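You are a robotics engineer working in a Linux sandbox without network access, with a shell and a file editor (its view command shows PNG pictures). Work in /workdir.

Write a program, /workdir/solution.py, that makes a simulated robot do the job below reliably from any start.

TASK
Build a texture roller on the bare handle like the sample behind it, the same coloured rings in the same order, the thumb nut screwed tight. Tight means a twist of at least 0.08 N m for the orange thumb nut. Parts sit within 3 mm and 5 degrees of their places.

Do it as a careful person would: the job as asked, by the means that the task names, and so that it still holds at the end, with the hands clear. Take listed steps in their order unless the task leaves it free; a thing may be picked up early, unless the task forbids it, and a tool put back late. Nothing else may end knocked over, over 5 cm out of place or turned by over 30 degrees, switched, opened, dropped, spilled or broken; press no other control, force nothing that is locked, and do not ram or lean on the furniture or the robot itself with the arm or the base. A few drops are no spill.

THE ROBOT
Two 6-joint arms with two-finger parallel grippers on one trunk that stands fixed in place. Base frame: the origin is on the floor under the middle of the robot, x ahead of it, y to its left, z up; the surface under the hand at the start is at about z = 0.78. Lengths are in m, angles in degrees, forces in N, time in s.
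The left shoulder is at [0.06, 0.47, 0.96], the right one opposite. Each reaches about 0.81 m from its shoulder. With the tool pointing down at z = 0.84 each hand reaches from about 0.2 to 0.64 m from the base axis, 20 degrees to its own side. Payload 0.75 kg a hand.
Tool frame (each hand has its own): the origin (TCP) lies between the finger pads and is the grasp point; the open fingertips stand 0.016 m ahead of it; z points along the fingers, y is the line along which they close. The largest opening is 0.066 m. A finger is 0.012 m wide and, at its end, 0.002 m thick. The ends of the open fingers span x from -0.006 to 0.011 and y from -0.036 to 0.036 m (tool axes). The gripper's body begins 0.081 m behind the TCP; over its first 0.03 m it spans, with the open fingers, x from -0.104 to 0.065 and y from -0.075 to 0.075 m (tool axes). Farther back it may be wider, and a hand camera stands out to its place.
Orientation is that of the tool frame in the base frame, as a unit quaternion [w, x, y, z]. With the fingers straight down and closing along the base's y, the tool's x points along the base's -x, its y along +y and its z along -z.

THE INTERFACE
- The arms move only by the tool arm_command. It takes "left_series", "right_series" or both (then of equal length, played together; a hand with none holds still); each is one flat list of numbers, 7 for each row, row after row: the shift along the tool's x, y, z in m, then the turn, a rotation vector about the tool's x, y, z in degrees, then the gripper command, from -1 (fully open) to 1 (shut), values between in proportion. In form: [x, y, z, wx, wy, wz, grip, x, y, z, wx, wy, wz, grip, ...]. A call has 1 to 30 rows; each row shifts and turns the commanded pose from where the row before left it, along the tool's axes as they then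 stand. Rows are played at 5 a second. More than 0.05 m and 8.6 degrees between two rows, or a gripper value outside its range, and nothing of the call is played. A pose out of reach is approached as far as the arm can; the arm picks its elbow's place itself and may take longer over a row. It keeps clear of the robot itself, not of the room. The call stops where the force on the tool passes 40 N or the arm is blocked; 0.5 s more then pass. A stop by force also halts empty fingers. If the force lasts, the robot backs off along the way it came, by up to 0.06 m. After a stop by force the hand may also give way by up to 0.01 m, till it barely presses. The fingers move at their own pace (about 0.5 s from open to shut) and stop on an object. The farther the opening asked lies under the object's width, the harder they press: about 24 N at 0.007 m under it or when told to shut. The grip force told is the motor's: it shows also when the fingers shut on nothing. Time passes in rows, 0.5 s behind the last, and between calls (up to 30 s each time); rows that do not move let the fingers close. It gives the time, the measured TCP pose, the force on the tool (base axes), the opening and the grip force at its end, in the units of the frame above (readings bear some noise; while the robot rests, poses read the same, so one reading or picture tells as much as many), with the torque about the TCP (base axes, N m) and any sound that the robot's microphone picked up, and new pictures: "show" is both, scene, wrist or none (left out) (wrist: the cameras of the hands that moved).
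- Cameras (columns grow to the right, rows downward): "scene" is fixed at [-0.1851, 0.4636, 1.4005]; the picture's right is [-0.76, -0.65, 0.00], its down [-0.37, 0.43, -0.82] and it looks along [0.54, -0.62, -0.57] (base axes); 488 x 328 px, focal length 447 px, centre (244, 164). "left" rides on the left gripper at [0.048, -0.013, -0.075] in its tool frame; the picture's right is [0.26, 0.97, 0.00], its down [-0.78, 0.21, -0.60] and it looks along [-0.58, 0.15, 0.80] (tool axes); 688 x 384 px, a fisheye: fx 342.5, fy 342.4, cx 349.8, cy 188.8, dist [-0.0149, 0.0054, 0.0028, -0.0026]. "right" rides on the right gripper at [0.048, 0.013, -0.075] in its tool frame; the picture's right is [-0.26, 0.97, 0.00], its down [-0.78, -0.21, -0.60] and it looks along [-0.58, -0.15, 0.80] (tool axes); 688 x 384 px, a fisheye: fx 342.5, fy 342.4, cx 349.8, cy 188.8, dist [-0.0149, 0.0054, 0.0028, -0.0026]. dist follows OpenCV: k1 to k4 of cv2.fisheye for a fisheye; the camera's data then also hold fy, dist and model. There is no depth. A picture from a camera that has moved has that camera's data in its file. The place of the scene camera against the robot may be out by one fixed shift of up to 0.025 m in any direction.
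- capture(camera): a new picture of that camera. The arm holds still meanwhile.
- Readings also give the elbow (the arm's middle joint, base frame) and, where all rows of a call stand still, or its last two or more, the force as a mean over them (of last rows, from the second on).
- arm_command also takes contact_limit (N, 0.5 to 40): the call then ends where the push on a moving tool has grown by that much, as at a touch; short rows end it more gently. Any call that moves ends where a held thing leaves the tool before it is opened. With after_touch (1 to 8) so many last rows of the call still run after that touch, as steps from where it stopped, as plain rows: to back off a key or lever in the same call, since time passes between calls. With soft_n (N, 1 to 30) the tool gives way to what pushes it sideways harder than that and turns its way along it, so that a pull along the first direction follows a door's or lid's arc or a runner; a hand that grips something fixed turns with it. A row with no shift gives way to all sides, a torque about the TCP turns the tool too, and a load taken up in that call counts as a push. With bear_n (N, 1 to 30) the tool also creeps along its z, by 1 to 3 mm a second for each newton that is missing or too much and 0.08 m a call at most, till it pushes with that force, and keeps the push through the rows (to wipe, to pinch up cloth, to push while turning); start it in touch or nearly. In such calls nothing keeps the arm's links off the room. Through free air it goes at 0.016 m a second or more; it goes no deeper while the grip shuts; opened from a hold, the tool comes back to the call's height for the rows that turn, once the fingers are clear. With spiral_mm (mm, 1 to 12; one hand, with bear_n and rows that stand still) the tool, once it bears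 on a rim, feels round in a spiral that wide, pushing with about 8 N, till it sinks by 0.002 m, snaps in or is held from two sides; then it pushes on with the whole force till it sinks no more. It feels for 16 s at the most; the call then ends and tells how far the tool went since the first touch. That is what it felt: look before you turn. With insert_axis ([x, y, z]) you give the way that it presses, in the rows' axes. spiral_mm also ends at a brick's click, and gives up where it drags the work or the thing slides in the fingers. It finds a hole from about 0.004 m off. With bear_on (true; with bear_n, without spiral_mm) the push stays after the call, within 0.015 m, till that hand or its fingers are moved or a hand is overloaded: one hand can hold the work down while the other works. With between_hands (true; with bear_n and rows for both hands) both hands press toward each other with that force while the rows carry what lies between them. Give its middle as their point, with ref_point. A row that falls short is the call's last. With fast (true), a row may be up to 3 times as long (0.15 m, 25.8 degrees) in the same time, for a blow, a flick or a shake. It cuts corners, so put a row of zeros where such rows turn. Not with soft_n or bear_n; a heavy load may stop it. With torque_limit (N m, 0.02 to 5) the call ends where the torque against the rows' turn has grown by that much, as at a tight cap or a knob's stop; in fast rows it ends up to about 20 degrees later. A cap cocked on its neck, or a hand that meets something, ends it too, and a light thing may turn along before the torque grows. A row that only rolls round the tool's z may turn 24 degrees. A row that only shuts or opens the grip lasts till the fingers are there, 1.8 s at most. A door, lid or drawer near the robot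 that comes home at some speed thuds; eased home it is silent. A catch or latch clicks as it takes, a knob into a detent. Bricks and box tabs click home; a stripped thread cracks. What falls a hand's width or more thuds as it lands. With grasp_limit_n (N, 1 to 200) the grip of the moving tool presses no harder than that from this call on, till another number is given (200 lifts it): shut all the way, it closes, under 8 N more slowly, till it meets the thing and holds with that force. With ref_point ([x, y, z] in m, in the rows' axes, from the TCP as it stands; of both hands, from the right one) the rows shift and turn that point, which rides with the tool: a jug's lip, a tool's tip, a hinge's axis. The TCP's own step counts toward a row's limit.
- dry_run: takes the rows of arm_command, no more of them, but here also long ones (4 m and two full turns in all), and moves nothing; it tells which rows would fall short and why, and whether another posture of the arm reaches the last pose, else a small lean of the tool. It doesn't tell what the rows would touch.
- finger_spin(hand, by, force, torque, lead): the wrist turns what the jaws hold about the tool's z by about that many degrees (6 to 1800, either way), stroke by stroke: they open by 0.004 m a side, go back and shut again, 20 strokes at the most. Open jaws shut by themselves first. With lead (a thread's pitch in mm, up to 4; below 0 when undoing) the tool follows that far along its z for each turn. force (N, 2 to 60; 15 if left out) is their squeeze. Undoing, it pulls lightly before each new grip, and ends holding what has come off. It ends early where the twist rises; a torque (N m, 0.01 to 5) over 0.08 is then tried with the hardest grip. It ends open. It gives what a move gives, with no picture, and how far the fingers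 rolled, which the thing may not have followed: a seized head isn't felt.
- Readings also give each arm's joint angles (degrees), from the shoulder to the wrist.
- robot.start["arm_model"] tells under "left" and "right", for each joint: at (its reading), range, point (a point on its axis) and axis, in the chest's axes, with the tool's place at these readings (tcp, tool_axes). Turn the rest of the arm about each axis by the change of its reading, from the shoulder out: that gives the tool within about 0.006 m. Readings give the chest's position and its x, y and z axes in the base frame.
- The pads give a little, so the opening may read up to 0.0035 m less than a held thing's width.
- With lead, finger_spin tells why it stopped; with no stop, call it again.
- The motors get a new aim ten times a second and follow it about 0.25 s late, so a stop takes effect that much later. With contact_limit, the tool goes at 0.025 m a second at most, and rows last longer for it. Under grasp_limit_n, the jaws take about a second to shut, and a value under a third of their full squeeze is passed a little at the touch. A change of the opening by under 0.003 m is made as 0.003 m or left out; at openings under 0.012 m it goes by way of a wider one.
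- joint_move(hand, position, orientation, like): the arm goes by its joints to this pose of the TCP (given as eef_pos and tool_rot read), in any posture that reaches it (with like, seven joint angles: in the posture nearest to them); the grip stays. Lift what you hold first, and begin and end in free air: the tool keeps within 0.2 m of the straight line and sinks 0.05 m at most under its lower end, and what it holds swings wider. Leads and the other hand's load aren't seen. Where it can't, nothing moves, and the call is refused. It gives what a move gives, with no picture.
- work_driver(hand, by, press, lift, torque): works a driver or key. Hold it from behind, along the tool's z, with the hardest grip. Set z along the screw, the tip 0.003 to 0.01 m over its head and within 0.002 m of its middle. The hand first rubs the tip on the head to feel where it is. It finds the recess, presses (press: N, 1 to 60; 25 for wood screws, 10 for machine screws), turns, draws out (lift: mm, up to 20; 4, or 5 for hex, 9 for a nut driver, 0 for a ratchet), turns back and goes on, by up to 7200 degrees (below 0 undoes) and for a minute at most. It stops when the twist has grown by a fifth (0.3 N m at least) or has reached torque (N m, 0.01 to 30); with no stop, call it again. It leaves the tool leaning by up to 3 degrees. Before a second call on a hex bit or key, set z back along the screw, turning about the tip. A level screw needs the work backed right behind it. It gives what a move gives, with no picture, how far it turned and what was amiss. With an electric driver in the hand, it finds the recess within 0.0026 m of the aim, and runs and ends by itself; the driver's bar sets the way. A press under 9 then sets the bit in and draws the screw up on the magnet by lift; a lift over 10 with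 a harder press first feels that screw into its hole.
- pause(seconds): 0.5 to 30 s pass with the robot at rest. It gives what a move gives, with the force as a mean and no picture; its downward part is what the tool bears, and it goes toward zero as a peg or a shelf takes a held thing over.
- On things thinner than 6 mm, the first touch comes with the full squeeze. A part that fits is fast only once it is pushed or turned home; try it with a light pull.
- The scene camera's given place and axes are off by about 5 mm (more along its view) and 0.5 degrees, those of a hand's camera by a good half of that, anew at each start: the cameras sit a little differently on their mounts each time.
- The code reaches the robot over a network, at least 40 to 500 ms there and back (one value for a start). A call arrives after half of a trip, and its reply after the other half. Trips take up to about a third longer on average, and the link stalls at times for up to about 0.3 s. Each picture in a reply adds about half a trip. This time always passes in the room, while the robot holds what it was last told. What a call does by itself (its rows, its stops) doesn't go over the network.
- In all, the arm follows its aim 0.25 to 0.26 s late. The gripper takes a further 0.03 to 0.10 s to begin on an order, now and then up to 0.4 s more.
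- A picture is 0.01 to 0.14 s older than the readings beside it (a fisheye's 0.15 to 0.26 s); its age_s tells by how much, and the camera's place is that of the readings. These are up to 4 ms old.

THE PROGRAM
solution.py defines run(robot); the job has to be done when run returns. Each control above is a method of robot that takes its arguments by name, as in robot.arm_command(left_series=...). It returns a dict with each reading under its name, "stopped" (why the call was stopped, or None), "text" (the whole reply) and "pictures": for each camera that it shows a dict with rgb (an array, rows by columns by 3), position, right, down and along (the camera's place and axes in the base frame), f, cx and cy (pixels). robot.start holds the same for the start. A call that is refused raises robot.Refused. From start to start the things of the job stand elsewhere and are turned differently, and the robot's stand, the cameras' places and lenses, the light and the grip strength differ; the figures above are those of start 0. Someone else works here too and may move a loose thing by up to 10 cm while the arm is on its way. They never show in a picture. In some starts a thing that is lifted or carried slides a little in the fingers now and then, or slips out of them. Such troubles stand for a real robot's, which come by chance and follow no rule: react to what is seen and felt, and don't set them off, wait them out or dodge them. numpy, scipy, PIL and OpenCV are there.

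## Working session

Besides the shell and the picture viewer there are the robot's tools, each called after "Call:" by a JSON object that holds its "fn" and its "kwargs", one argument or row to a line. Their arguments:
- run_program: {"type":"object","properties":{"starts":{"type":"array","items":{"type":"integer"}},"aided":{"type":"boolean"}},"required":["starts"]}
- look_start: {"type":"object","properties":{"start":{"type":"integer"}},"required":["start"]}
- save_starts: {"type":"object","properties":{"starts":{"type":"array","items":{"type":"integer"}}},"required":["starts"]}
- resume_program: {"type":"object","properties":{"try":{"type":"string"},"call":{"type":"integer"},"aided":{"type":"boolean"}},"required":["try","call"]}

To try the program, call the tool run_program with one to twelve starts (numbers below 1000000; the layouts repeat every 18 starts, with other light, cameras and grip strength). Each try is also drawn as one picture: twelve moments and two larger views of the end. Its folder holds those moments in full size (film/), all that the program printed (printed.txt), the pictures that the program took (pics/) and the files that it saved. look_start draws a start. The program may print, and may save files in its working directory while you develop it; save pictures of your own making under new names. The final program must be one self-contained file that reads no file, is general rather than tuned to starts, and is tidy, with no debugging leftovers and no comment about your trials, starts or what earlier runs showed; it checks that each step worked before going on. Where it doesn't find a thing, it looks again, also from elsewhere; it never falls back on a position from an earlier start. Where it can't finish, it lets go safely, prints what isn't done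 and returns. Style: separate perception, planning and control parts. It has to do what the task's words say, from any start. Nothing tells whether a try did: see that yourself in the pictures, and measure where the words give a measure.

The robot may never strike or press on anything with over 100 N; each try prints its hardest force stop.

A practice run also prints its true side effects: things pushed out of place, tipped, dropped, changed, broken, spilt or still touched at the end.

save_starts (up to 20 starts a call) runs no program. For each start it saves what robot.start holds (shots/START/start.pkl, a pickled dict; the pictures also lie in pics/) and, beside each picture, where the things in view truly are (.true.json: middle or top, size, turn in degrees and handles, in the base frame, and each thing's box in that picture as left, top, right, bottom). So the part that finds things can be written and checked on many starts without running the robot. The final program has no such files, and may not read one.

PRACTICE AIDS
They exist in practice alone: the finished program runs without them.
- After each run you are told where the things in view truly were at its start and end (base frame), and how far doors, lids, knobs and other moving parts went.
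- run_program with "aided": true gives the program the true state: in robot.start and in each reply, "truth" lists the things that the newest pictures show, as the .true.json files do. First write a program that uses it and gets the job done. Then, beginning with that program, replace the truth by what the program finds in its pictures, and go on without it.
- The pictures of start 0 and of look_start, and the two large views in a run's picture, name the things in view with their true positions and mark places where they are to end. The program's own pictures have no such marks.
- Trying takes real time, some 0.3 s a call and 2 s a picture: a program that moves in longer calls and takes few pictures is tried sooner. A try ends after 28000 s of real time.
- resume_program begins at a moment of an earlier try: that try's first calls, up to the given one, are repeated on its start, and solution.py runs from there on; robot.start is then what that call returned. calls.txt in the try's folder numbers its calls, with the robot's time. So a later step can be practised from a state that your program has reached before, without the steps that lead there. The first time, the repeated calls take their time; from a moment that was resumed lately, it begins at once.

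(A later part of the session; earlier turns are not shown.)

Call:
{"fn": "run_program", "kwargs": {
  "starts": [1400,1401,1402,1403,1404,1405,1406,1407,1408,1409,1410,1411]
}}

```text
start 1400: the program ran to its end; ended at 966 s after 541 calls; force stops 0; side effects: none; picture: runs/044_start1400/film.png
truly, at the start (base frame, m): square core middle [0.524, 0.003, 0.822], turned -127.0 degrees; blue texture ring middle [0.518, 0.253, 0.795], turned -90.0 degrees; yellow texture ring middle [0.596, 0.173, 0.795], turned -90.0 degrees; red texture ring middle [0.44, 0.253, 0.795], turned -90.0 degrees; green texture ring middle [0.44, 0.173, 0.795], turned -90.0 degrees; black texture ring middle [0.596, 0.253, 0.795], turned -90.0 degrees; white end disc middle [0.568, -0.207, 0.799], turned -90.0 degrees; steel washer middle [0.473, -0.143, 0.798], turned -90.0 degrees; orange thumb nut middle [0.484, -0.244, 0.796], turned -126.0 degrees; bare roller handle middle [0.468, -0.003, 0.84], turned -90.0 degrees; purple texture ring middle [0.518, 0.173, 0.795], turned -90.0 degrees; roller board middle [0.518, 0.025, 0.79], turned -90.0 degrees; sample roller middle [0.596, 0.001, 0.842], turned -90.0 degrees; black marker middle [0.703, -0.248, 0.788], turned -137.0 degrees; ochre paint tube cap middle [0.763, -0.19, 0.799], turned 118.0 degrees; white paper scrap middle [0.754, -0.146, 0.78], its own corners [[0.72, -0.142, 0.78], [0.728, -0.206, 0.78], [0.783, -0.13, 0.78], [0.783, -0.103, 0.78]], 100% lying open
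truly, at the end (base frame, m): blue texture ring middle [0.466, 0.065, 0.818], turned -140.0 degrees; yellow texture ring middle [0.466, 0.065, 0.83], turned -50.0 degrees; red texture ring middle [0.466, 0.065, 0.842], turned -140.0 degrees; green texture ring middle [0.466, 0.065, 0.854], turned -140.0 degrees; black texture ring middle [0.466, 0.065, 0.866], turned -140.0 degrees; white end disc middle [0.467, 0.065, 0.875], turned -101.0 degrees; orange thumb nut middle [0.467, 0.065, 0.888], turned 147.0 degrees; purple texture ring middle [0.517, 0.172, 0.795], turned -91.0 degrees
Trying again, as the left hand is held up.
Trying again, as the nut has not gone over the axle.
The roller is built (blue, yellow, red, green, black); the nut took a twist of 0.40 N m.

start 1401: the program ran to its end; ended at 1075 s after 567 calls; force stops 0; side effects: none; picture: runs/044_start1401/film.png
truly, at the start (base frame, m): square core middle [0.552, -0.083, 0.822], turned 142.0 degrees; blue texture ring middle [0.468, 0.303, 0.795], turned -90.0 degrees; yellow texture ring middle [0.546, 0.223, 0.795], turned -90.0 degrees; red texture ring middle [0.39, 0.303, 0.795], turned -90.0 degrees; green texture ring middle [0.39, 0.223, 0.795], turned -90.0 degrees; black texture ring middle [0.546, 0.303, 0.795], turned -90.0 degrees; white end disc middle [0.518, -0.157, 0.799], turned -90.0 degrees; steel washer middle [0.423, -0.093, 0.798], turned -90.0 degrees; orange thumb nut middle [0.423, -0.157, 0.796], turned -90.0 degrees; bare roller handle middle [0.418, 0.047, 0.84], turned -90.0 degrees; roller board middle [0.468, 0.075, 0.79], turned -90.0 degrees; purple texture ring middle [0.468, 0.223, 0.795], turned -90.0 degrees; sample roller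 middle [0.546, 0.051, 0.842], turned -90.0 degrees; black marker middle [0.653, -0.198, 0.788], turned -137.0 degrees; ochre paint tube cap middle [0.713, -0.14, 0.799], turned 118.0 degrees; black ink pad lid middle [0.693, -0.024, 0.794], turned -138.0 degrees
truly, at the end (base frame, m): blue texture ring middle [0.419, 0.116, 0.818], turned -136.0 degrees; yellow texture ring middle [0.419, 0.116, 0.83], turned -135.0 degrees; red texture ring middle [0.419, 0.116, 0.842], turned -135.0 degrees; green texture ring middle [0.42, 0.116, 0.854], turned -135.0 degrees; black texture ring middle [0.42, 0.116, 0.866], turned -135.0 degrees; white end disc middle [0.419, 0.116, 0.875], turned -150.0 degrees; orange thumb nut middle [0.419, 0.117, 0.888], turned -104.0 degrees; purple texture ring middle [0.469, 0.224, 0.795], turned -90.0 degrees; bare roller handle middle [0.418, 0.049, 0.84], turned -91.0 degrees; roller board middle [0.468, 0.076, 0.79], turned -90.0 degrees; sample roller middle [0.546, 0.052, 0.842], turned -90.0 degrees
The roller is built (blue, yellow, red, green, black); the nut took a twist of 0.32 N m.

start 1402: the program ran to its end; ended at 925 s after 474 calls; force stops 0; side effects: none; picture: runs/044_start1402/film.png
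truly, at the start (base frame, m): square core middle [0.253, -0.143, 0.822], turned 116.0 degrees; blue texture ring middle [0.368, 0.303, 0.795], turned -90.0 degrees; yellow texture ring middle [0.446, 0.223, 0.795], turned -90.0 degrees; red texture ring middle [0.29, 0.303, 0.795], turned -90.0 degrees; green texture ring middle [0.29, 0.223, 0.795], turned -90.0 degrees; black texture ring middle [0.446, 0.303, 0.795], turned -90.0 degrees; white end disc middle [0.418, -0.157, 0.799], turned -90.0 degrees; steel washer middle [0.323, -0.093, 0.798], turned -90.0 degrees; orange thumb nut middle [0.394, -0.221, 0.787], turned -51.0 degrees; purple texture ring middle [0.368, 0.223, 0.795], turned -90.0 degrees; sample roller middle [0.446, 0.051, 0.842], turned -90.0 degrees; roller board middle [0.368, 0.075, 0.79], turned -90.0 degrees; bare roller handle middle [0.318, 0.047, 0.84], turned -90.0 degrees; black marker middle [0.553, -0.198, 0.788], turned -137.0 degrees; ochre paint tube cap middle [0.613, -0.14, 0.799], turned 118.0 degrees; white paper scrap middle [0.604, -0.096, 0.78], its own corners [[0.57, -0.092, 0.78], [0.578, -0.156, 0.78], [0.633, -0.08, 0.78], [0.633, -0.053, 0.78]], 100% lying open
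truly, at the end (base frame, m): blue texture ring middle [0.317, 0.118, 0.818], turned -153.0 degrees; yellow texture ring middle [0.317, 0.118, 0.83], turned -153.0 degrees; red texture ring middle [0.317, 0.118, 0.842], turned -153.0 degrees; green texture ring middle [0.317, 0.118, 0.854], turned -153.0 degrees; black texture ring middle [0.317, 0.118, 0.866], turned -63.0 degrees; white end disc middle [0.317, 0.118, 0.875], turned 110.0 degrees; orange thumb nut middle [0.317, 0.118, 0.888], turned 127.0 degrees; purple texture ring middle [0.368, 0.225, 0.795], turned -90.0 degrees; sample roller middle [0.444, 0.053, 0.842], turned -90.0 degrees; black marker middle [0.553, -0.198, 0.788], turned -137.0 degrees; roller board middle [0.367, 0.077, 0.79], turned -90.0 degrees; bare roller handle middle [0.316, 0.05, 0.84], turned -91.0 degrees; sponge middle [0.64, 0.285, 0.796]
Trying again, as the black has moved.
The roller is built (blue, yellow, red, green, black); the nut took a twist of 0.31 N m.

start 1403: the program ran to its end; ended at 352 s after 176 calls; force stops 0; side effects: none; picture: runs/044_start1403/film.png
truly, at the start (base frame, m): square core middle [0.487, -0.005, 0.822], turned -91.0 degrees; blue texture ring middle [0.468, 0.203, 0.795], turned -90.0 degrees; yellow texture ring middle [0.546, 0.123, 0.795], turned -90.0 degrees; red texture ring middle [0.39, 0.203, 0.795], turned -90.0 degrees; green texture ring middle [0.39, 0.123, 0.795], turned -90.0 degrees; black texture ring middle [0.546, 0.203, 0.795], turned -90.0 degrees; white end disc middle [0.518, -0.257, 0.799], turned -90.0 degrees; steel washer middle [0.423, -0.193, 0.798], turned -90.0 degrees; orange thumb nut middle [0.496, -0.345, 0.787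], turned -7.0 degrees; purple texture ring middle [0.468, 0.123, 0.795], turned -90.0 degrees; bare roller handle middle [0.418, -0.053, 0.84], turned -90.0 degrees; roller board middle [0.468, -0.025, 0.79], turned -90.0 degrees; sample roller middle [0.546, -0.049, 0.842], turned -90.0 degrees; black marker middle [0.653, -0.298, 0.788], turned -137.0 degrees
truly, at the end (base frame, m): square core middle [0.418, 0.014, 0.84], turned -90.0 degrees; blue texture ring middle [0.418, 0.014, 0.818], turned 180.0 degrees; yellow texture ring middle [0.502, 0.04, 0.795], turned -88.0 degrees; red texture ring middle [0.39, 0.203, 0.795], turned -90.0 degrees; green texture ring middle [0.39, 0.123, 0.795], turned -90.0 degrees; black texture ring middle [0.546, 0.203, 0.795], turned -90.0 degrees; white end disc middle [0.518, -0.257, 0.799], turned -90.0 degrees; steel washer middle [0.423, -0.193, 0.798], turned -90.0 degrees; orange thumb nut middle [0.496, -0.345, 0.787], turned -7.0 degrees; purple texture ring middle [0.468, 0.123, 0.795], turned -90.0 degrees; bare roller handle middle [0.418, -0.053, 0.84], turned -90.0 degrees; black marker middle [0.653, -0.298, 0.788], turned -137.0 degrees
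Trying again, as the yellow has moved.
Trying again, as the board is not where it was.
Giving up, as the board with the sample is nowhere in sight. Not done: put on the rings, put on the disc, put on the washer, put on the nut, tighten the nut.

start 1404: the program ran to its end; ended at 739 s after 427 calls; force stops 0; side effects: none; picture: runs/044_start1404/film.png
truly, at the start (base frame, m): square core middle [0.266, -0.146, 0.822], turned -45.0 degrees; blue texture ring middle [0.368, 0.203, 0.795], turned -90.0 degrees; yellow texture ring middle [0.446, 0.123, 0.795], turned -90.0 degrees; red texture ring middle [0.29, 0.203, 0.795], turned -90.0 degrees; green texture ring middle [0.29, 0.123, 0.795], turned -90.0 degrees; black texture ring middle [0.446, 0.203, 0.795], turned -90.0 degrees; white end disc middle [0.418, -0.257, 0.799], turned -90.0 degrees; steel washer middle [0.323, -0.193, 0.798], turned -90.0 degrees; orange thumb nut middle [0.349, -0.396, 0.787], turned -26.0 degrees; sample roller middle [0.446, -0.049, 0.842], turned -90.0 degrees; purple texture ring middle [0.368, 0.123, 0.795], turned -90.0 degrees; bare roller handle middle [0.318, -0.053, 0.84], turned -90.0 degrees; roller board middle [0.368, -0.025, 0.79], turned -90.0 degrees; black ink pad lid middle [0.593, -0.124, 0.794], turned -138.0 degrees; black ink pad middle [0.593, -0.124, 0.787], turned -138.0 degrees; sponge middle [0.64, 0.185, 0.796]
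truly, at the end (base frame, m): blue texture ring middle [0.317, 0.015, 0.818], turned -121.0 degrees; yellow texture ring middle [0.317, 0.015, 0.83], turned -121.0 degrees; red texture ring middle [0.317, 0.015, 0.842], turned -31.0 degrees; green texture ring middle [0.317, 0.015, 0.854], turned -121.0 degrees; black texture ring middle [0.317, 0.015, 0.866], turned -121.0 degrees; white end disc middle [0.317, 0.015, 0.875], turned -60.0 degrees; orange thumb nut middle [0.317, 0.015, 0.888], turned 18.0 degrees; purple texture ring middle [0.368, 0.123, 0.795], turned -90.0 degrees; black marker middle [0.553, -0.298, 0.788], turned -137.0 degrees; bare roller handle middle [0.317, -0.052, 0.84], turned -91.0 degrees; ochre paint tube cap middle [0.613, -0.24, 0.799], turned 118.0 degrees; roller board middle [0.367, -0.025, 0.79], turned -90.0 degrees; white paper scrap middle [0.604, -0.196, 0.78], its own corners [[0.57, -0.192, 0.78], [0.578, -0.256, 0.78], [0.633, -0.18, 0.78], [0.633, -0.153, 0.78]], 100% lying open; sample roller middle [0.445, -0.049, 0.842], turned -90.0 degrees
Trying again, as the blue is no longer where it was.
The roller is built (blue, yellow, red, green, black); the nut took a twist of 0.45 N m.

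start 1405: the program ran to its end; ended at 839 s after 542 calls; force stops 0; side effects: none; picture: runs/044_start1405/film.png
truly, at the start (base frame, m): square core middle [0.371, -0.285, 0.813], turned -157.0 degrees; blue texture ring middle [0.418, 0.303, 0.795], turned -90.0 degrees; yellow texture ring middle [0.496, 0.223, 0.795], turned -90.0 degrees; red texture ring middle [0.34, 0.303, 0.795], turned -90.0 degrees; green texture ring middle [0.34, 0.223, 0.795], turned -90.0 degrees; black texture ring middle [0.496, 0.303, 0.795], turned -90.0 degrees; white end disc middle [0.468, -0.157, 0.799], turned -90.0 degrees; steel washer middle [0.373, -0.093, 0.798], turned -90.0 degrees; orange thumb nut middle [0.378, -0.191, 0.796], turned 69.0 degrees; bare roller handle middle [0.368, 0.047, 0.84], turned -90.0 degrees; sample roller middle [0.496, 0.051, 0.842], turned -90.0 degrees; roller board middle [0.418, 0.075, 0.79], turned -90.0 degrees; purple texture ring middle [0.418, 0.223, 0.795], turned -90.0 degrees; black marker middle [0.603, -0.198, 0.788], turned -137.0 degrees; black ink pad lid middle [0.643, -0.024, 0.794], turned -138.0 degrees; black ink pad middle [0.643, -0.024, 0.787], turned -138.0 degrees
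truly, at the end (base frame, m): blue texture ring middle [0.368, 0.115, 0.818], turned -140.0 degrees; yellow texture ring middle [0.368, 0.115, 0.83], turned -140.0 degrees; red texture ring middle [0.368, 0.116, 0.842], turned -138.0 degrees; green texture ring middle [0.368, 0.116, 0.854], turned -138.0 degrees; black texture ring middle [0.368, 0.116, 0.866], turned -138.0 degrees; white end disc middle [0.368, 0.115, 0.875], turned -164.0 degrees; orange thumb nut middle [0.368, 0.115, 0.888], turned -7.0 degrees; purple texture ring middle [0.418, 0.222, 0.795], turned -90.0 degrees; sample roller middle [0.495, 0.05, 0.842], turned -90.0 degrees; bare roller handle middle [0.367, 0.048, 0.84], turned -91.0 degrees; roller board middle [0.417, 0.075, 0.79], turned -90.0 degrees; black marker middle [0.603, -0.198, 0.788], turned -137.0 degrees
Trying again, as the left hand is held up.
Trying again, as the nut has not gone over the axle.
The roller is built (blue, yellow, red, green, black); the nut took a twist of 0.44 N m.

start 1406: the program ran to its end; ended at 768 s after 465 calls; force stops 0; side effects: none; picture: runs/044_start1406/film.png
truly, at the start (base frame, m): square core middle [0.315, -0.041, 0.822], turned 31.0 degrees; blue texture ring middle [0.418, 0.203, 0.795], turned -90.0 degrees; yellow texture ring middle [0.496, 0.123, 0.795], turned -90.0 degrees; red texture ring middle [0.34, 0.203, 0.795], turned -90.0 degrees; green texture ring middle [0.34, 0.123, 0.795], turned -90.0 degrees; black texture ring middle [0.496, 0.203, 0.795], turned -90.0 degrees; white end disc middle [0.468, -0.257, 0.799], turned -90.0 degrees; steel washer middle [0.373, -0.193, 0.798], turned -90.0 degrees; orange thumb nut middle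 [0.393, -0.274, 0.796], turned -80.0 degrees; purple texture ring middle [0.418, 0.123, 0.795], turned -90.0 degrees; bare roller handle middle [0.368, -0.053, 0.84], turned -90.0 degrees; sample roller middle [0.496, -0.049, 0.842], turned -90.0 degrees; roller board middle [0.418, -0.025, 0.79], turned -90.0 degrees; sponge middle [0.69, 0.185, 0.796]; black ink pad lid middle [0.643, -0.124, 0.794], turned -138.0 degrees; black ink pad middle [0.643, -0.124, 0.787], turned -138.0 degrees
truly, at the end (base frame, m): blue texture ring middle [0.367, 0.015, 0.818], turned -66.0 degrees; yellow texture ring middle [0.367, 0.015, 0.83], turned -155.0 degrees; red texture ring middle [0.367, 0.015, 0.842], turned -65.0 degrees; green texture ring middle [0.367, 0.015, 0.854], turned -155.0 degrees; black texture ring middle [0.367, 0.015, 0.866], turned -66.0 degrees; white end disc middle [0.367, 0.015, 0.875], turned -61.0 degrees; orange thumb nut middle [0.367, 0.015, 0.888], turned -21.0 degrees; purple texture ring middle [0.417, 0.122, 0.795], turned -91.0 degrees; black marker middle [0.603, -0.298, 0.788], turned -137.0 degrees; bare roller handle middle [0.366, -0.052, 0.84], turned -91.0 degrees; roller board middle [0.416, -0.026, 0.79], turned -91.0 degrees
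Trying again, as the black has moved.
The roller is built (blue, yellow, red, green, black); the nut took a twist of 0.49 N m.

start 1407: the program ran to its end; ended at 673 s after 440 calls; force stops 0; side effects: none; picture: runs/044_start1407/film.png
truly, at the start (base frame, m): square core middle [0.26, -0.03, 0.822], turned 41.0 degrees; blue texture ring middle [0.368, 0.153, 0.795], turned -90.0 degrees; yellow texture ring middle [0.446, 0.073, 0.795], turned -90.0 degrees; red texture ring middle [0.29, 0.153, 0.795], turned -90.0 degrees; green texture ring middle [0.29, 0.073, 0.795], turned -90.0 degrees; black texture ring middle [0.446, 0.153, 0.795], turned -90.0 degrees; white end disc middle [0.418, -0.307, 0.799], turned -90.0 degrees; steel washer middle [0.323, -0.243, 0.798], turned -90.0 degrees; orange thumb nut middle [0.387, -0.379, 0.787], turned 165.0 degrees; purple texture ring middle [0.368, 0.073, 0.795], turned -90.0 degrees; sample roller middle [0.446, -0.099, 0.842], turned -90.0 degrees; roller board middle [0.368, -0.075, 0.79], turned -90.0 degrees; bare roller handle middle [0.318, -0.103, 0.84], turned -90.0 degrees; black marker middle [0.553, -0.348, 0.788], turned -137.0 degrees; ochre paint tube cap middle [0.613, -0.29, 0.799], turned 118.0 degrees; sponge middle [0.64, 0.135, 0.796]
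truly, at the end (base frame, m): square core middle [0.318, -0.036, 0.84], turned 57.0 degrees; blue texture ring middle [0.318, -0.037, 0.818], turned -33.0 degrees; yellow texture ring middle [0.318, -0.036, 0.83], turned 57.0 degrees; red texture ring middle [0.318, -0.036, 0.842], turned -33.0 degrees; green texture ring middle [0.318, -0.036, 0.854], turned -33.0 degrees; black texture ring middle [0.318, -0.036, 0.866], turned -123.0 degrees; white end disc middle [0.318, -0.036, 0.875], turned -61.0 degrees; orange thumb nut middle [0.318, -0.036, 0.888], turned -149.0 degrees; black marker middle [0.553, -0.348, 0.788], turned -137.0 degrees; bare roller handle middle [0.317, -0.103, 0.84], turned -91.0 degrees; purple texture ring middle [0.368, 0.072, 0.795], turned -90.0 degrees; roller board middle [0.367, -0.076, 0.79], turned -90.0 degrees; ochre paint tube cap middle [0.613, -0.29, 0.799], turned 118.0 degrees; sample roller middle [0.445, -0.1, 0.842], turned -90.0 degrees; white paper scrap middle [0.604, -0.246, 0.78], its own corners [[0.57, -0.242, 0.78], [0.578, -0.306, 0.78], [0.633, -0.23, 0.78], [0.633, -0.203, 0.78]], 100% lying open; black ink pad lid middle [0.593, -0.174, 0.794], turned -138.0 degrees
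Trying again, as the right hand is held up.
The roller is built (blue, yellow, red, green, black); the nut took a twist of 0.24 N m.

start 1408: the program ran to its end; ended at 818 s after 505 calls; force stops 0; side effects: none; picture: runs/044_start1408/film.png
truly, at the start (base frame, m): square core middle [0.419, -0.22, 0.813], turned -89.0 degrees; blue texture ring middle [0.518, 0.303, 0.795], turned -90.0 degrees; yellow texture ring middle [0.596, 0.223, 0.795], turned -90.0 degrees; red texture ring middle [0.44, 0.303, 0.795], turned -90.0 degrees; green texture ring middle [0.44, 0.223, 0.795], turned -90.0 degrees; black texture ring middle [0.596, 0.303, 0.795], turned -90.0 degrees; white end disc middle [0.568, -0.157, 0.799], turned -90.0 degrees; orange thumb nut middle [0.485, -0.267, 0.787], turned -38.0 degrees; bare roller handle middle [0.468, 0.047, 0.84], turned -90.0 degrees; roller board middle [0.518, 0.075, 0.79], turned -90.0 degrees; purple texture ring middle [0.518, 0.223, 0.795], turned -90.0 degrees; sample roller middle [0.596, 0.051, 0.842], turned -90.0 degrees; black marker middle [0.703, -0.198, 0.788], turned -137.0 degrees
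truly, at the end (base frame, m): blue texture ring middle [0.466, 0.114, 0.818], turned -141.0 degrees; yellow texture ring middle [0.466, 0.114, 0.83], turned -140.0 degrees; red texture ring middle [0.466, 0.114, 0.842], turned -140.0 degrees; green texture ring middle [0.466, 0.114, 0.854], turned -140.0 degrees; black texture ring middle [0.466, 0.114, 0.866], turned -50.0 degrees; white end disc middle [0.466, 0.113, 0.875], turned -132.0 degrees; orange thumb nut middle [0.466, 0.114, 0.888], turned -128.0 degrees; purple texture ring middle [0.517, 0.221, 0.795], turned -91.0 degrees; bare roller handle middle [0.465, 0.046, 0.84], turned -91.0 degrees
The roller is built (blue, yellow, red, green, black); the nut took a twist of 0.26 N m.

start 1409: the program ran to its end; ended at 751 s after 469 calls; force stops 0; side effects: none; picture: runs/044_start1409/film.png
truly, at the start (base frame, m): square core middle [0.555, -0.304, 0.813], turned -44.0 degrees; blue texture ring middle [0.518, 0.253, 0.795], turned -90.0 degrees; yellow texture ring middle [0.596, 0.173, 0.795], turned -90.0 degrees; red texture ring middle [0.44, 0.253, 0.795], turned -90.0 degrees; green texture ring middle [0.44, 0.173, 0.795], turned -90.0 degrees; black texture ring middle [0.596, 0.253, 0.795], turned -90.0 degrees; white end disc middle [0.568, -0.207, 0.799], turned -90.0 degrees; steel washer middle [0.473, -0.143, 0.798], turned -90.0 degrees; orange thumb nut middle [0.424, -0.33, 0.787], turned -137.0 degrees; bare roller handle middle [0.468, -0.003, 0.84], turned -90.0 degrees; roller board middle [0.518, 0.025, 0.79], turned -90.0 degrees; purple texture ring middle [0.518, 0.173, 0.795], turned -90.0 degrees; sample roller middle [0.596, 0.001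, 0.842], turned -90.0 degrees; black marker middle [0.703, -0.248, 0.788], turned -137.0 degrees
truly, at the end (base frame, m): blue texture ring middle [0.466, 0.064, 0.818], turned -137.0 degrees; yellow texture ring middle [0.466, 0.064, 0.83], turned -137.0 degrees; red texture ring middle [0.466, 0.064, 0.842], turned -47.0 degrees; green texture ring middle [0.466, 0.064, 0.854], turned -137.0 degrees; black texture ring middle [0.466, 0.064, 0.866], turned -137.0 degrees; white end disc middle [0.467, 0.064, 0.875], turned -106.0 degrees; orange thumb nut middle [0.467, 0.064, 0.888], turned 104.0 degrees; purple texture ring middle [0.517, 0.172, 0.795], turned -91.0 degrees
The roller is built (blue, yellow, red, green, black); the nut took a twist of 0.25 N m.

start 1410: the program ran to its end; ended at 775 s after 411 calls; force stops 0; side effects: none; picture: runs/044_start1410/film.png
truly, at the start (base frame, m): square core middle [0.342, -0.246, 0.822], turned -39.0 degrees; blue texture ring middle [0.368, 0.203, 0.795], turned -90.0 degrees; yellow texture ring middle [0.446, 0.123, 0.795], turned -90.0 degrees; red texture ring middle [0.29, 0.203, 0.795], turned -90.0 degrees; green texture ring middle [0.29, 0.123, 0.795], turned -90.0 degrees; black texture ring middle [0.446, 0.203, 0.795], turned -90.0 degrees; white end disc middle [0.418, -0.257, 0.799], turned -90.0 degrees; steel washer middle [0.323, -0.193, 0.798], turned -90.0 degrees; orange thumb nut middle [0.375, -0.324, 0.787], turned -23.0 degrees; bare roller handle middle [0.318, -0.053, 0.84], turned -90.0 degrees; purple texture ring middle [0.368, 0.123, 0.795], turned -90.0 degrees; sample roller middle [0.446, -0.049, 0.842], turned -90.0 degrees; roller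 board middle [0.368, -0.025, 0.79], turned -90.0 degrees; black marker middle [0.553, -0.298, 0.788], turned -137.0 degrees; ochre paint tube cap middle [0.613, -0.24, 0.799], turned 118.0 degrees; paint palette middle [0.675, -0.354, 0.788], turned -89.0 degrees
truly, at the end (base frame, m): blue texture ring middle [0.319, 0.015, 0.818], turned -120.0 degrees; yellow texture ring middle [0.319, 0.015, 0.83], turned -120.0 degrees; red texture ring middle [0.319, 0.015, 0.842], turned -30.0 degrees; green texture ring middle [0.319, 0.015, 0.854], turned -120.0 degrees; black texture ring middle [0.318, 0.015, 0.866], turned -120.0 degrees; white end disc middle [0.318, 0.015, 0.875], turned -135.0 degrees; orange thumb nut middle [0.318, 0.015, 0.888], turned -69.0 degrees; purple texture ring middle [0.368, 0.122, 0.795], turned -90.0 degrees; black marker middle [0.553, -0.298, 0.788], turned -137.0 degrees; bare roller handle middle [0.317, -0.053, 0.84], turned -91.0 degrees; ochre paint tube cap middle [0.613, -0.24, 0.799], turned 118.0 degrees; roller board middle [0.367, -0.026, 0.79], turned -90.0 degrees; white paper scrap middle [0.604, -0.196, 0.78], its own corners [[0.57, -0.192, 0.78], [0.578, -0.256, 0.78], [0.633, -0.18, 0.78], [0.633, -0.153, 0.78]], 100% lying open
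The roller is built (blue, yellow, red, green, black); the nut took a twist of 0.31 N m.

start 1411: the program ran to its end; ended at 868 s after 524 calls; force stops 0; side effects: none; picture: runs/044_start1411/film.png
truly, at the start (base frame, m): square core middle [0.363, -0.2, 0.822], turned 52.0 degrees; blue texture ring middle [0.468, 0.253, 0.795], turned -90.0 degrees; yellow texture ring middle [0.546, 0.173, 0.795], turned -90.0 degrees; red texture ring middle [0.39, 0.253, 0.795], turned -90.0 degrees; green texture ring middle [0.39, 0.173, 0.795], turned -90.0 degrees; black texture ring middle [0.546, 0.253, 0.795], turned -90.0 degrees; white end disc middle [0.518, -0.207, 0.799], turned -90.0 degrees; steel washer middle [0.423, -0.143, 0.798], turned -90.0 degrees; orange thumb nut middle [0.546, -0.275, 0.787], turned 27.0 degrees; bare roller handle middle [0.418, -0.003, 0.84], turned -90.0 degrees; roller board middle [0.468, 0.025, 0.79], turned -90.0 degrees; purple texture ring middle [0.468, 0.173, 0.795], turned -90.0 degrees; sample roller middle [0.546, 0.001, 0.842], turned -90.0 degrees
truly, at the end (base frame, m): blue texture ring middle [0.417, 0.064, 0.818], turned -152.0 degrees; yellow texture ring middle [0.417, 0.064, 0.83], turned -152.0 degrees; red texture ring middle [0.417, 0.064, 0.842], turned -152.0 degrees; green texture ring middle [0.417, 0.064, 0.854], turned -152.0 degrees; black texture ring middle [0.417, 0.064, 0.866], turned -62.0 degrees; white end disc middle [0.417, 0.064, 0.875], turned -151.0 degrees; orange thumb nut middle [0.417, 0.064, 0.888], turned -17.0 degrees; purple texture ring middle [0.467, 0.172, 0.795], turned -90.0 degrees
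Trying again, as the black is no longer where it was.
The roller is built (blue, yellow, red, green, black); the nut took a twist of 0.36 N m.
```

```bash
cd /workdir; cmp solution.py cand_v5.py && echo same; r=044_start1403; cat runs/$r/printed.txt; awk '{printf "%s", ($4=="capture"? "("$1")":"a")}' runs/$r/calls.txt; echo; ls runs/$r/pics | grep png | tr '\n' ' '
```

```text
same
Trying again, as the yellow has moved.
Trying again, as the board is not where it was.
Giving up, as the board with the sample is nowhere in sight. Not done: put on the rings, put on the disc, put on the washer, put on the nut, tighten the nut.
aa(3)aa(6)a(8)a(10)a(12)aa(15)a(17)aa(20)a(22)aaaaaaaa(31)aaaaaaaaaaaaaa(46)aaaaaaa(54)aa(57)aaa(61)a(63)aaaaaa(70)aa(73)aaaaaaaaaaaaaaa(89)aa(92)aa(95)a(97)aa(100)a(102)aaa(106)aaa(110)a(112)a(114)a(116)aaa(120)a(122)a(124)aa(127)a(129)a(131)a(133)a(135)a(137)a(139)aa(142)a(144)a(146)aa(149)a(151)a(153)a(155)aa(158)a(160)a(162)a(164)a(166)a(168)aa(171)a(173)a(175)a
000_left.png 000_right.png 000_scene.png 004_right.png 008_left.png 011_left.png 013_left.png 016_left.png 020_right.png 022_right.png 027_right.png 029_right.png 040_right.png 058_right.png 068_right.png 071_right.png 077_left.png 080_left.png 088_left.png 092_left.png 110_left.png 113_left.png 118_left.png 120_left.png 124_left.png 126_left.png 131_left.png 136_right.png 138_right.png 141_right.png 143_right.png 148_left.png 150_left.png 152_left.png 156_right.png 158_right.png 160_right.png 163_right.png 165_right.png 167_right.png 169_right.png 173_left.png 175_left.png 177_left.png 181_right.png 183_right.png 185_right.png 188_right.png 191_left.png 193_left.png 196_left.png 198_left.png 200_left.png 202_left.png 206_right.png 208_right.png 210_right.png 
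```

View /workdir/runs/044_start1403/film.png

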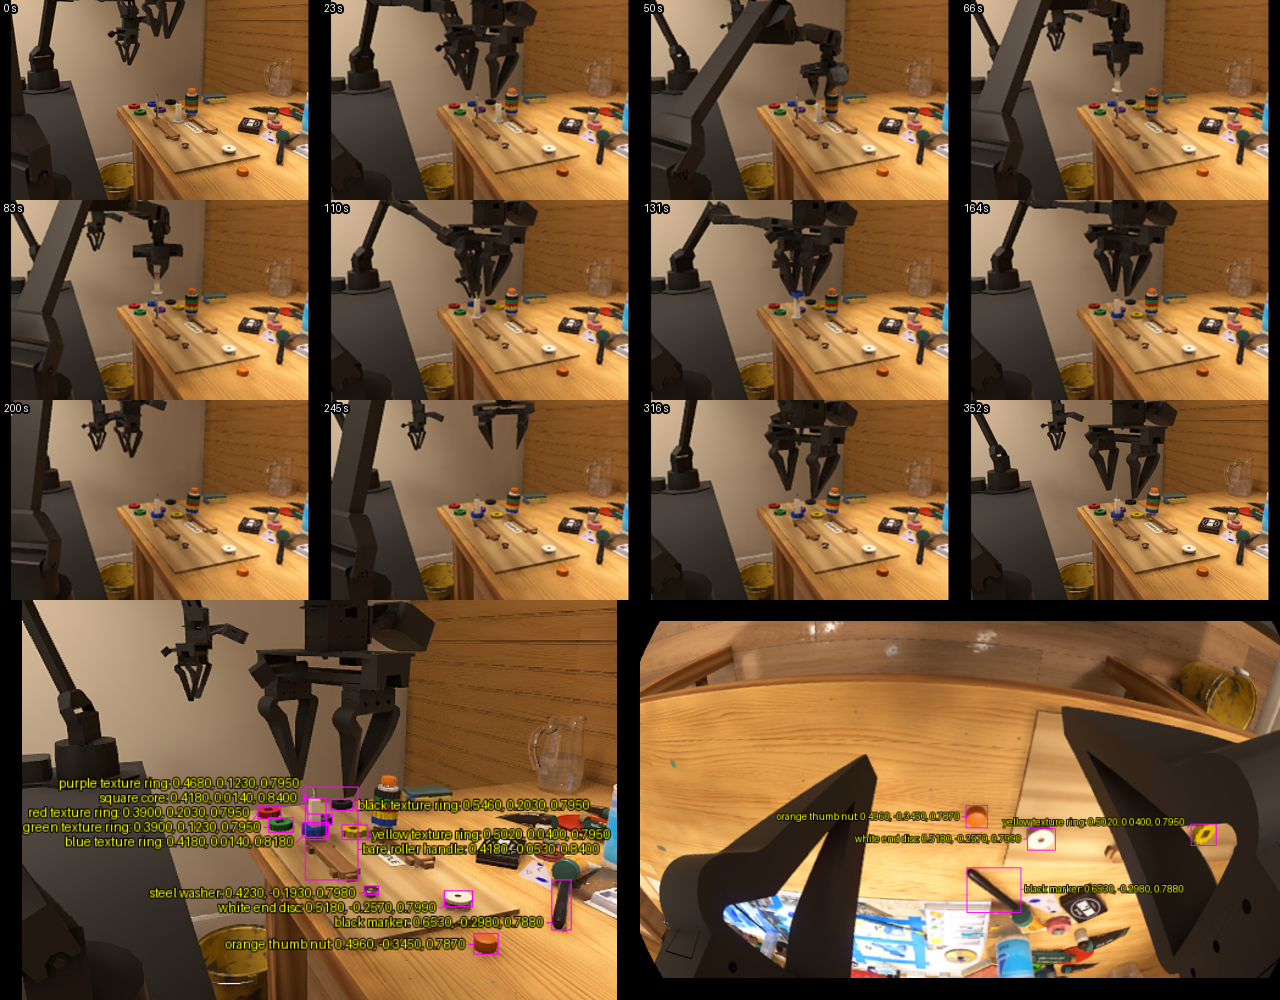

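```bash
cd /workdir; ls; cat runs/044_start1403/printed.txt; cat runs/044_start1403/calls.txt | sed -n 85,180p | cut -c1-200
```

```text
__pycache__
an1.py
an10.py
an2.py
an3.py
an4.py
an5.py
an6.py
an7.py
an8.py
an9.py
bench
build.py
cand_v5.py
cols.pkl
crop.py
dev.py
ed.py
ends.py
exlib.py
final_v1.py
final_v3.py
final_v4.py
fing.py
flip.py
hooks.py
kin.py
lg
mont.py
moved.py
pics
plot.py
poses0.pkl
poses1.pkl
poses2.pkl
probe.py
rig.py
runs
shots
show.py
slid.py
solution.py
src
src_old
src_v1
src_v2
src_v4
start0
stat1.py
survey.py
t1.py
t10.py
t11.py
t12.py
t13.py
t14.py
t15.py
t16.py
t17.py
t18.py
t19.py
t2.py
t20.py
t21.py
t22.py
t23.py
t24.py
t25.py
t26.py
t27.py
t28.py
t29.py
t3.py
t30.py
t31.py
t32.py
t4.py
t5.py
t6.py
t7.py
t8.py
t9.py
v
vis0.py
zoom.py
Trying again, as the yellow has moved.
Trying again, as the board is not where it was.
Giving up, as the board with the sample is nowhere in sight. Not done: put on the rings, put on the disc, put on the washer, put on the nut, tighten the nut.
85 138.5 s arm_command
86 139.6 s arm_command
87 140.6 s arm_command
88 141.7 s arm_command
89 141.8 s capture
90 144.4 s arm_command
91 145.6 s arm_command
92 145.8 s capture
93 153.6 s arm_command
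94 155.9 s arm_command
95 156.0 s capture
96 158.2 s arm_command
97 158.4 s capture
98 164.3 s arm_command
99 165.9 s arm_command
100 166.1 s capture
101 170.7 s arm_command
102 170.9 s capture
103 173.0 s arm_command
104 179.7 s arm_command
105 180.7 s arm_command
106 180.9 s capture
107 186.6 s arm_command
108 190.4 s arm_command
109 192.4 s arm_command
110 192.5 s capture
111 196.2 s arm_command
112 196.3 s capture
113 200.2 s arm_command
114 200.3 s capture
115 204.5 s arm_command
116 204.6 s capture
117 210.2 s arm_command
118 213.7 s arm_command
119 215.8 s arm_command
120 215.9 s capture
121 219.5 s arm_command
122 219.6 s capture
123 223.3 s arm_command
124 223.4 s capture
125 227.9 s arm_command
126 231.4 s arm_command
127 231.6 s capture
128 235.4 s arm_command
129 235.6 s capture
130 239.7 s arm_command
131 239.8 s capture
132 244.5 s arm_command
133 244.7 s capture
134 248.2 s arm_command
135 248.4 s capture
136 252.2 s arm_command
137 252.3 s capture
138 256.1 s arm_command
139 256.3 s capture
140 261.7 s arm_command
141 266.2 s arm_command
142 266.4 s capture
143 270.1 s arm_command
144 270.2 s capture
145 274.3 s arm_command
146 274.4 s capture
147 279.7 s arm_command
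148 283.4 s arm_command
149 283.5 s capture
150 287.3 s arm_command
151 287.5 s capture
152 291.1 s arm_command
153 291.3 s capture
154 297.9 s arm_command
155 298.1 s capture
156 304.2 s arm_command
157 308.1 s arm_command
158 308.2 s capture
159 312.0 s arm_command
160 312.1 s capture
161 316.2 s arm_command
162 316.4 s capture
163 320.4 s arm_command
164 320.6 s capture
165 324.5 s arm_command
166 324.6 s capture
167 328.5 s arm_command
168 328.6 s capture
169 333.8 s arm_command
170 338.3 s arm_command
171 338.5 s capture
172 342.2 s arm_command
173 342.4 s capture
174 346.5 s arm_command
175 346.6 s capture
176 352.4 s arm_command
```

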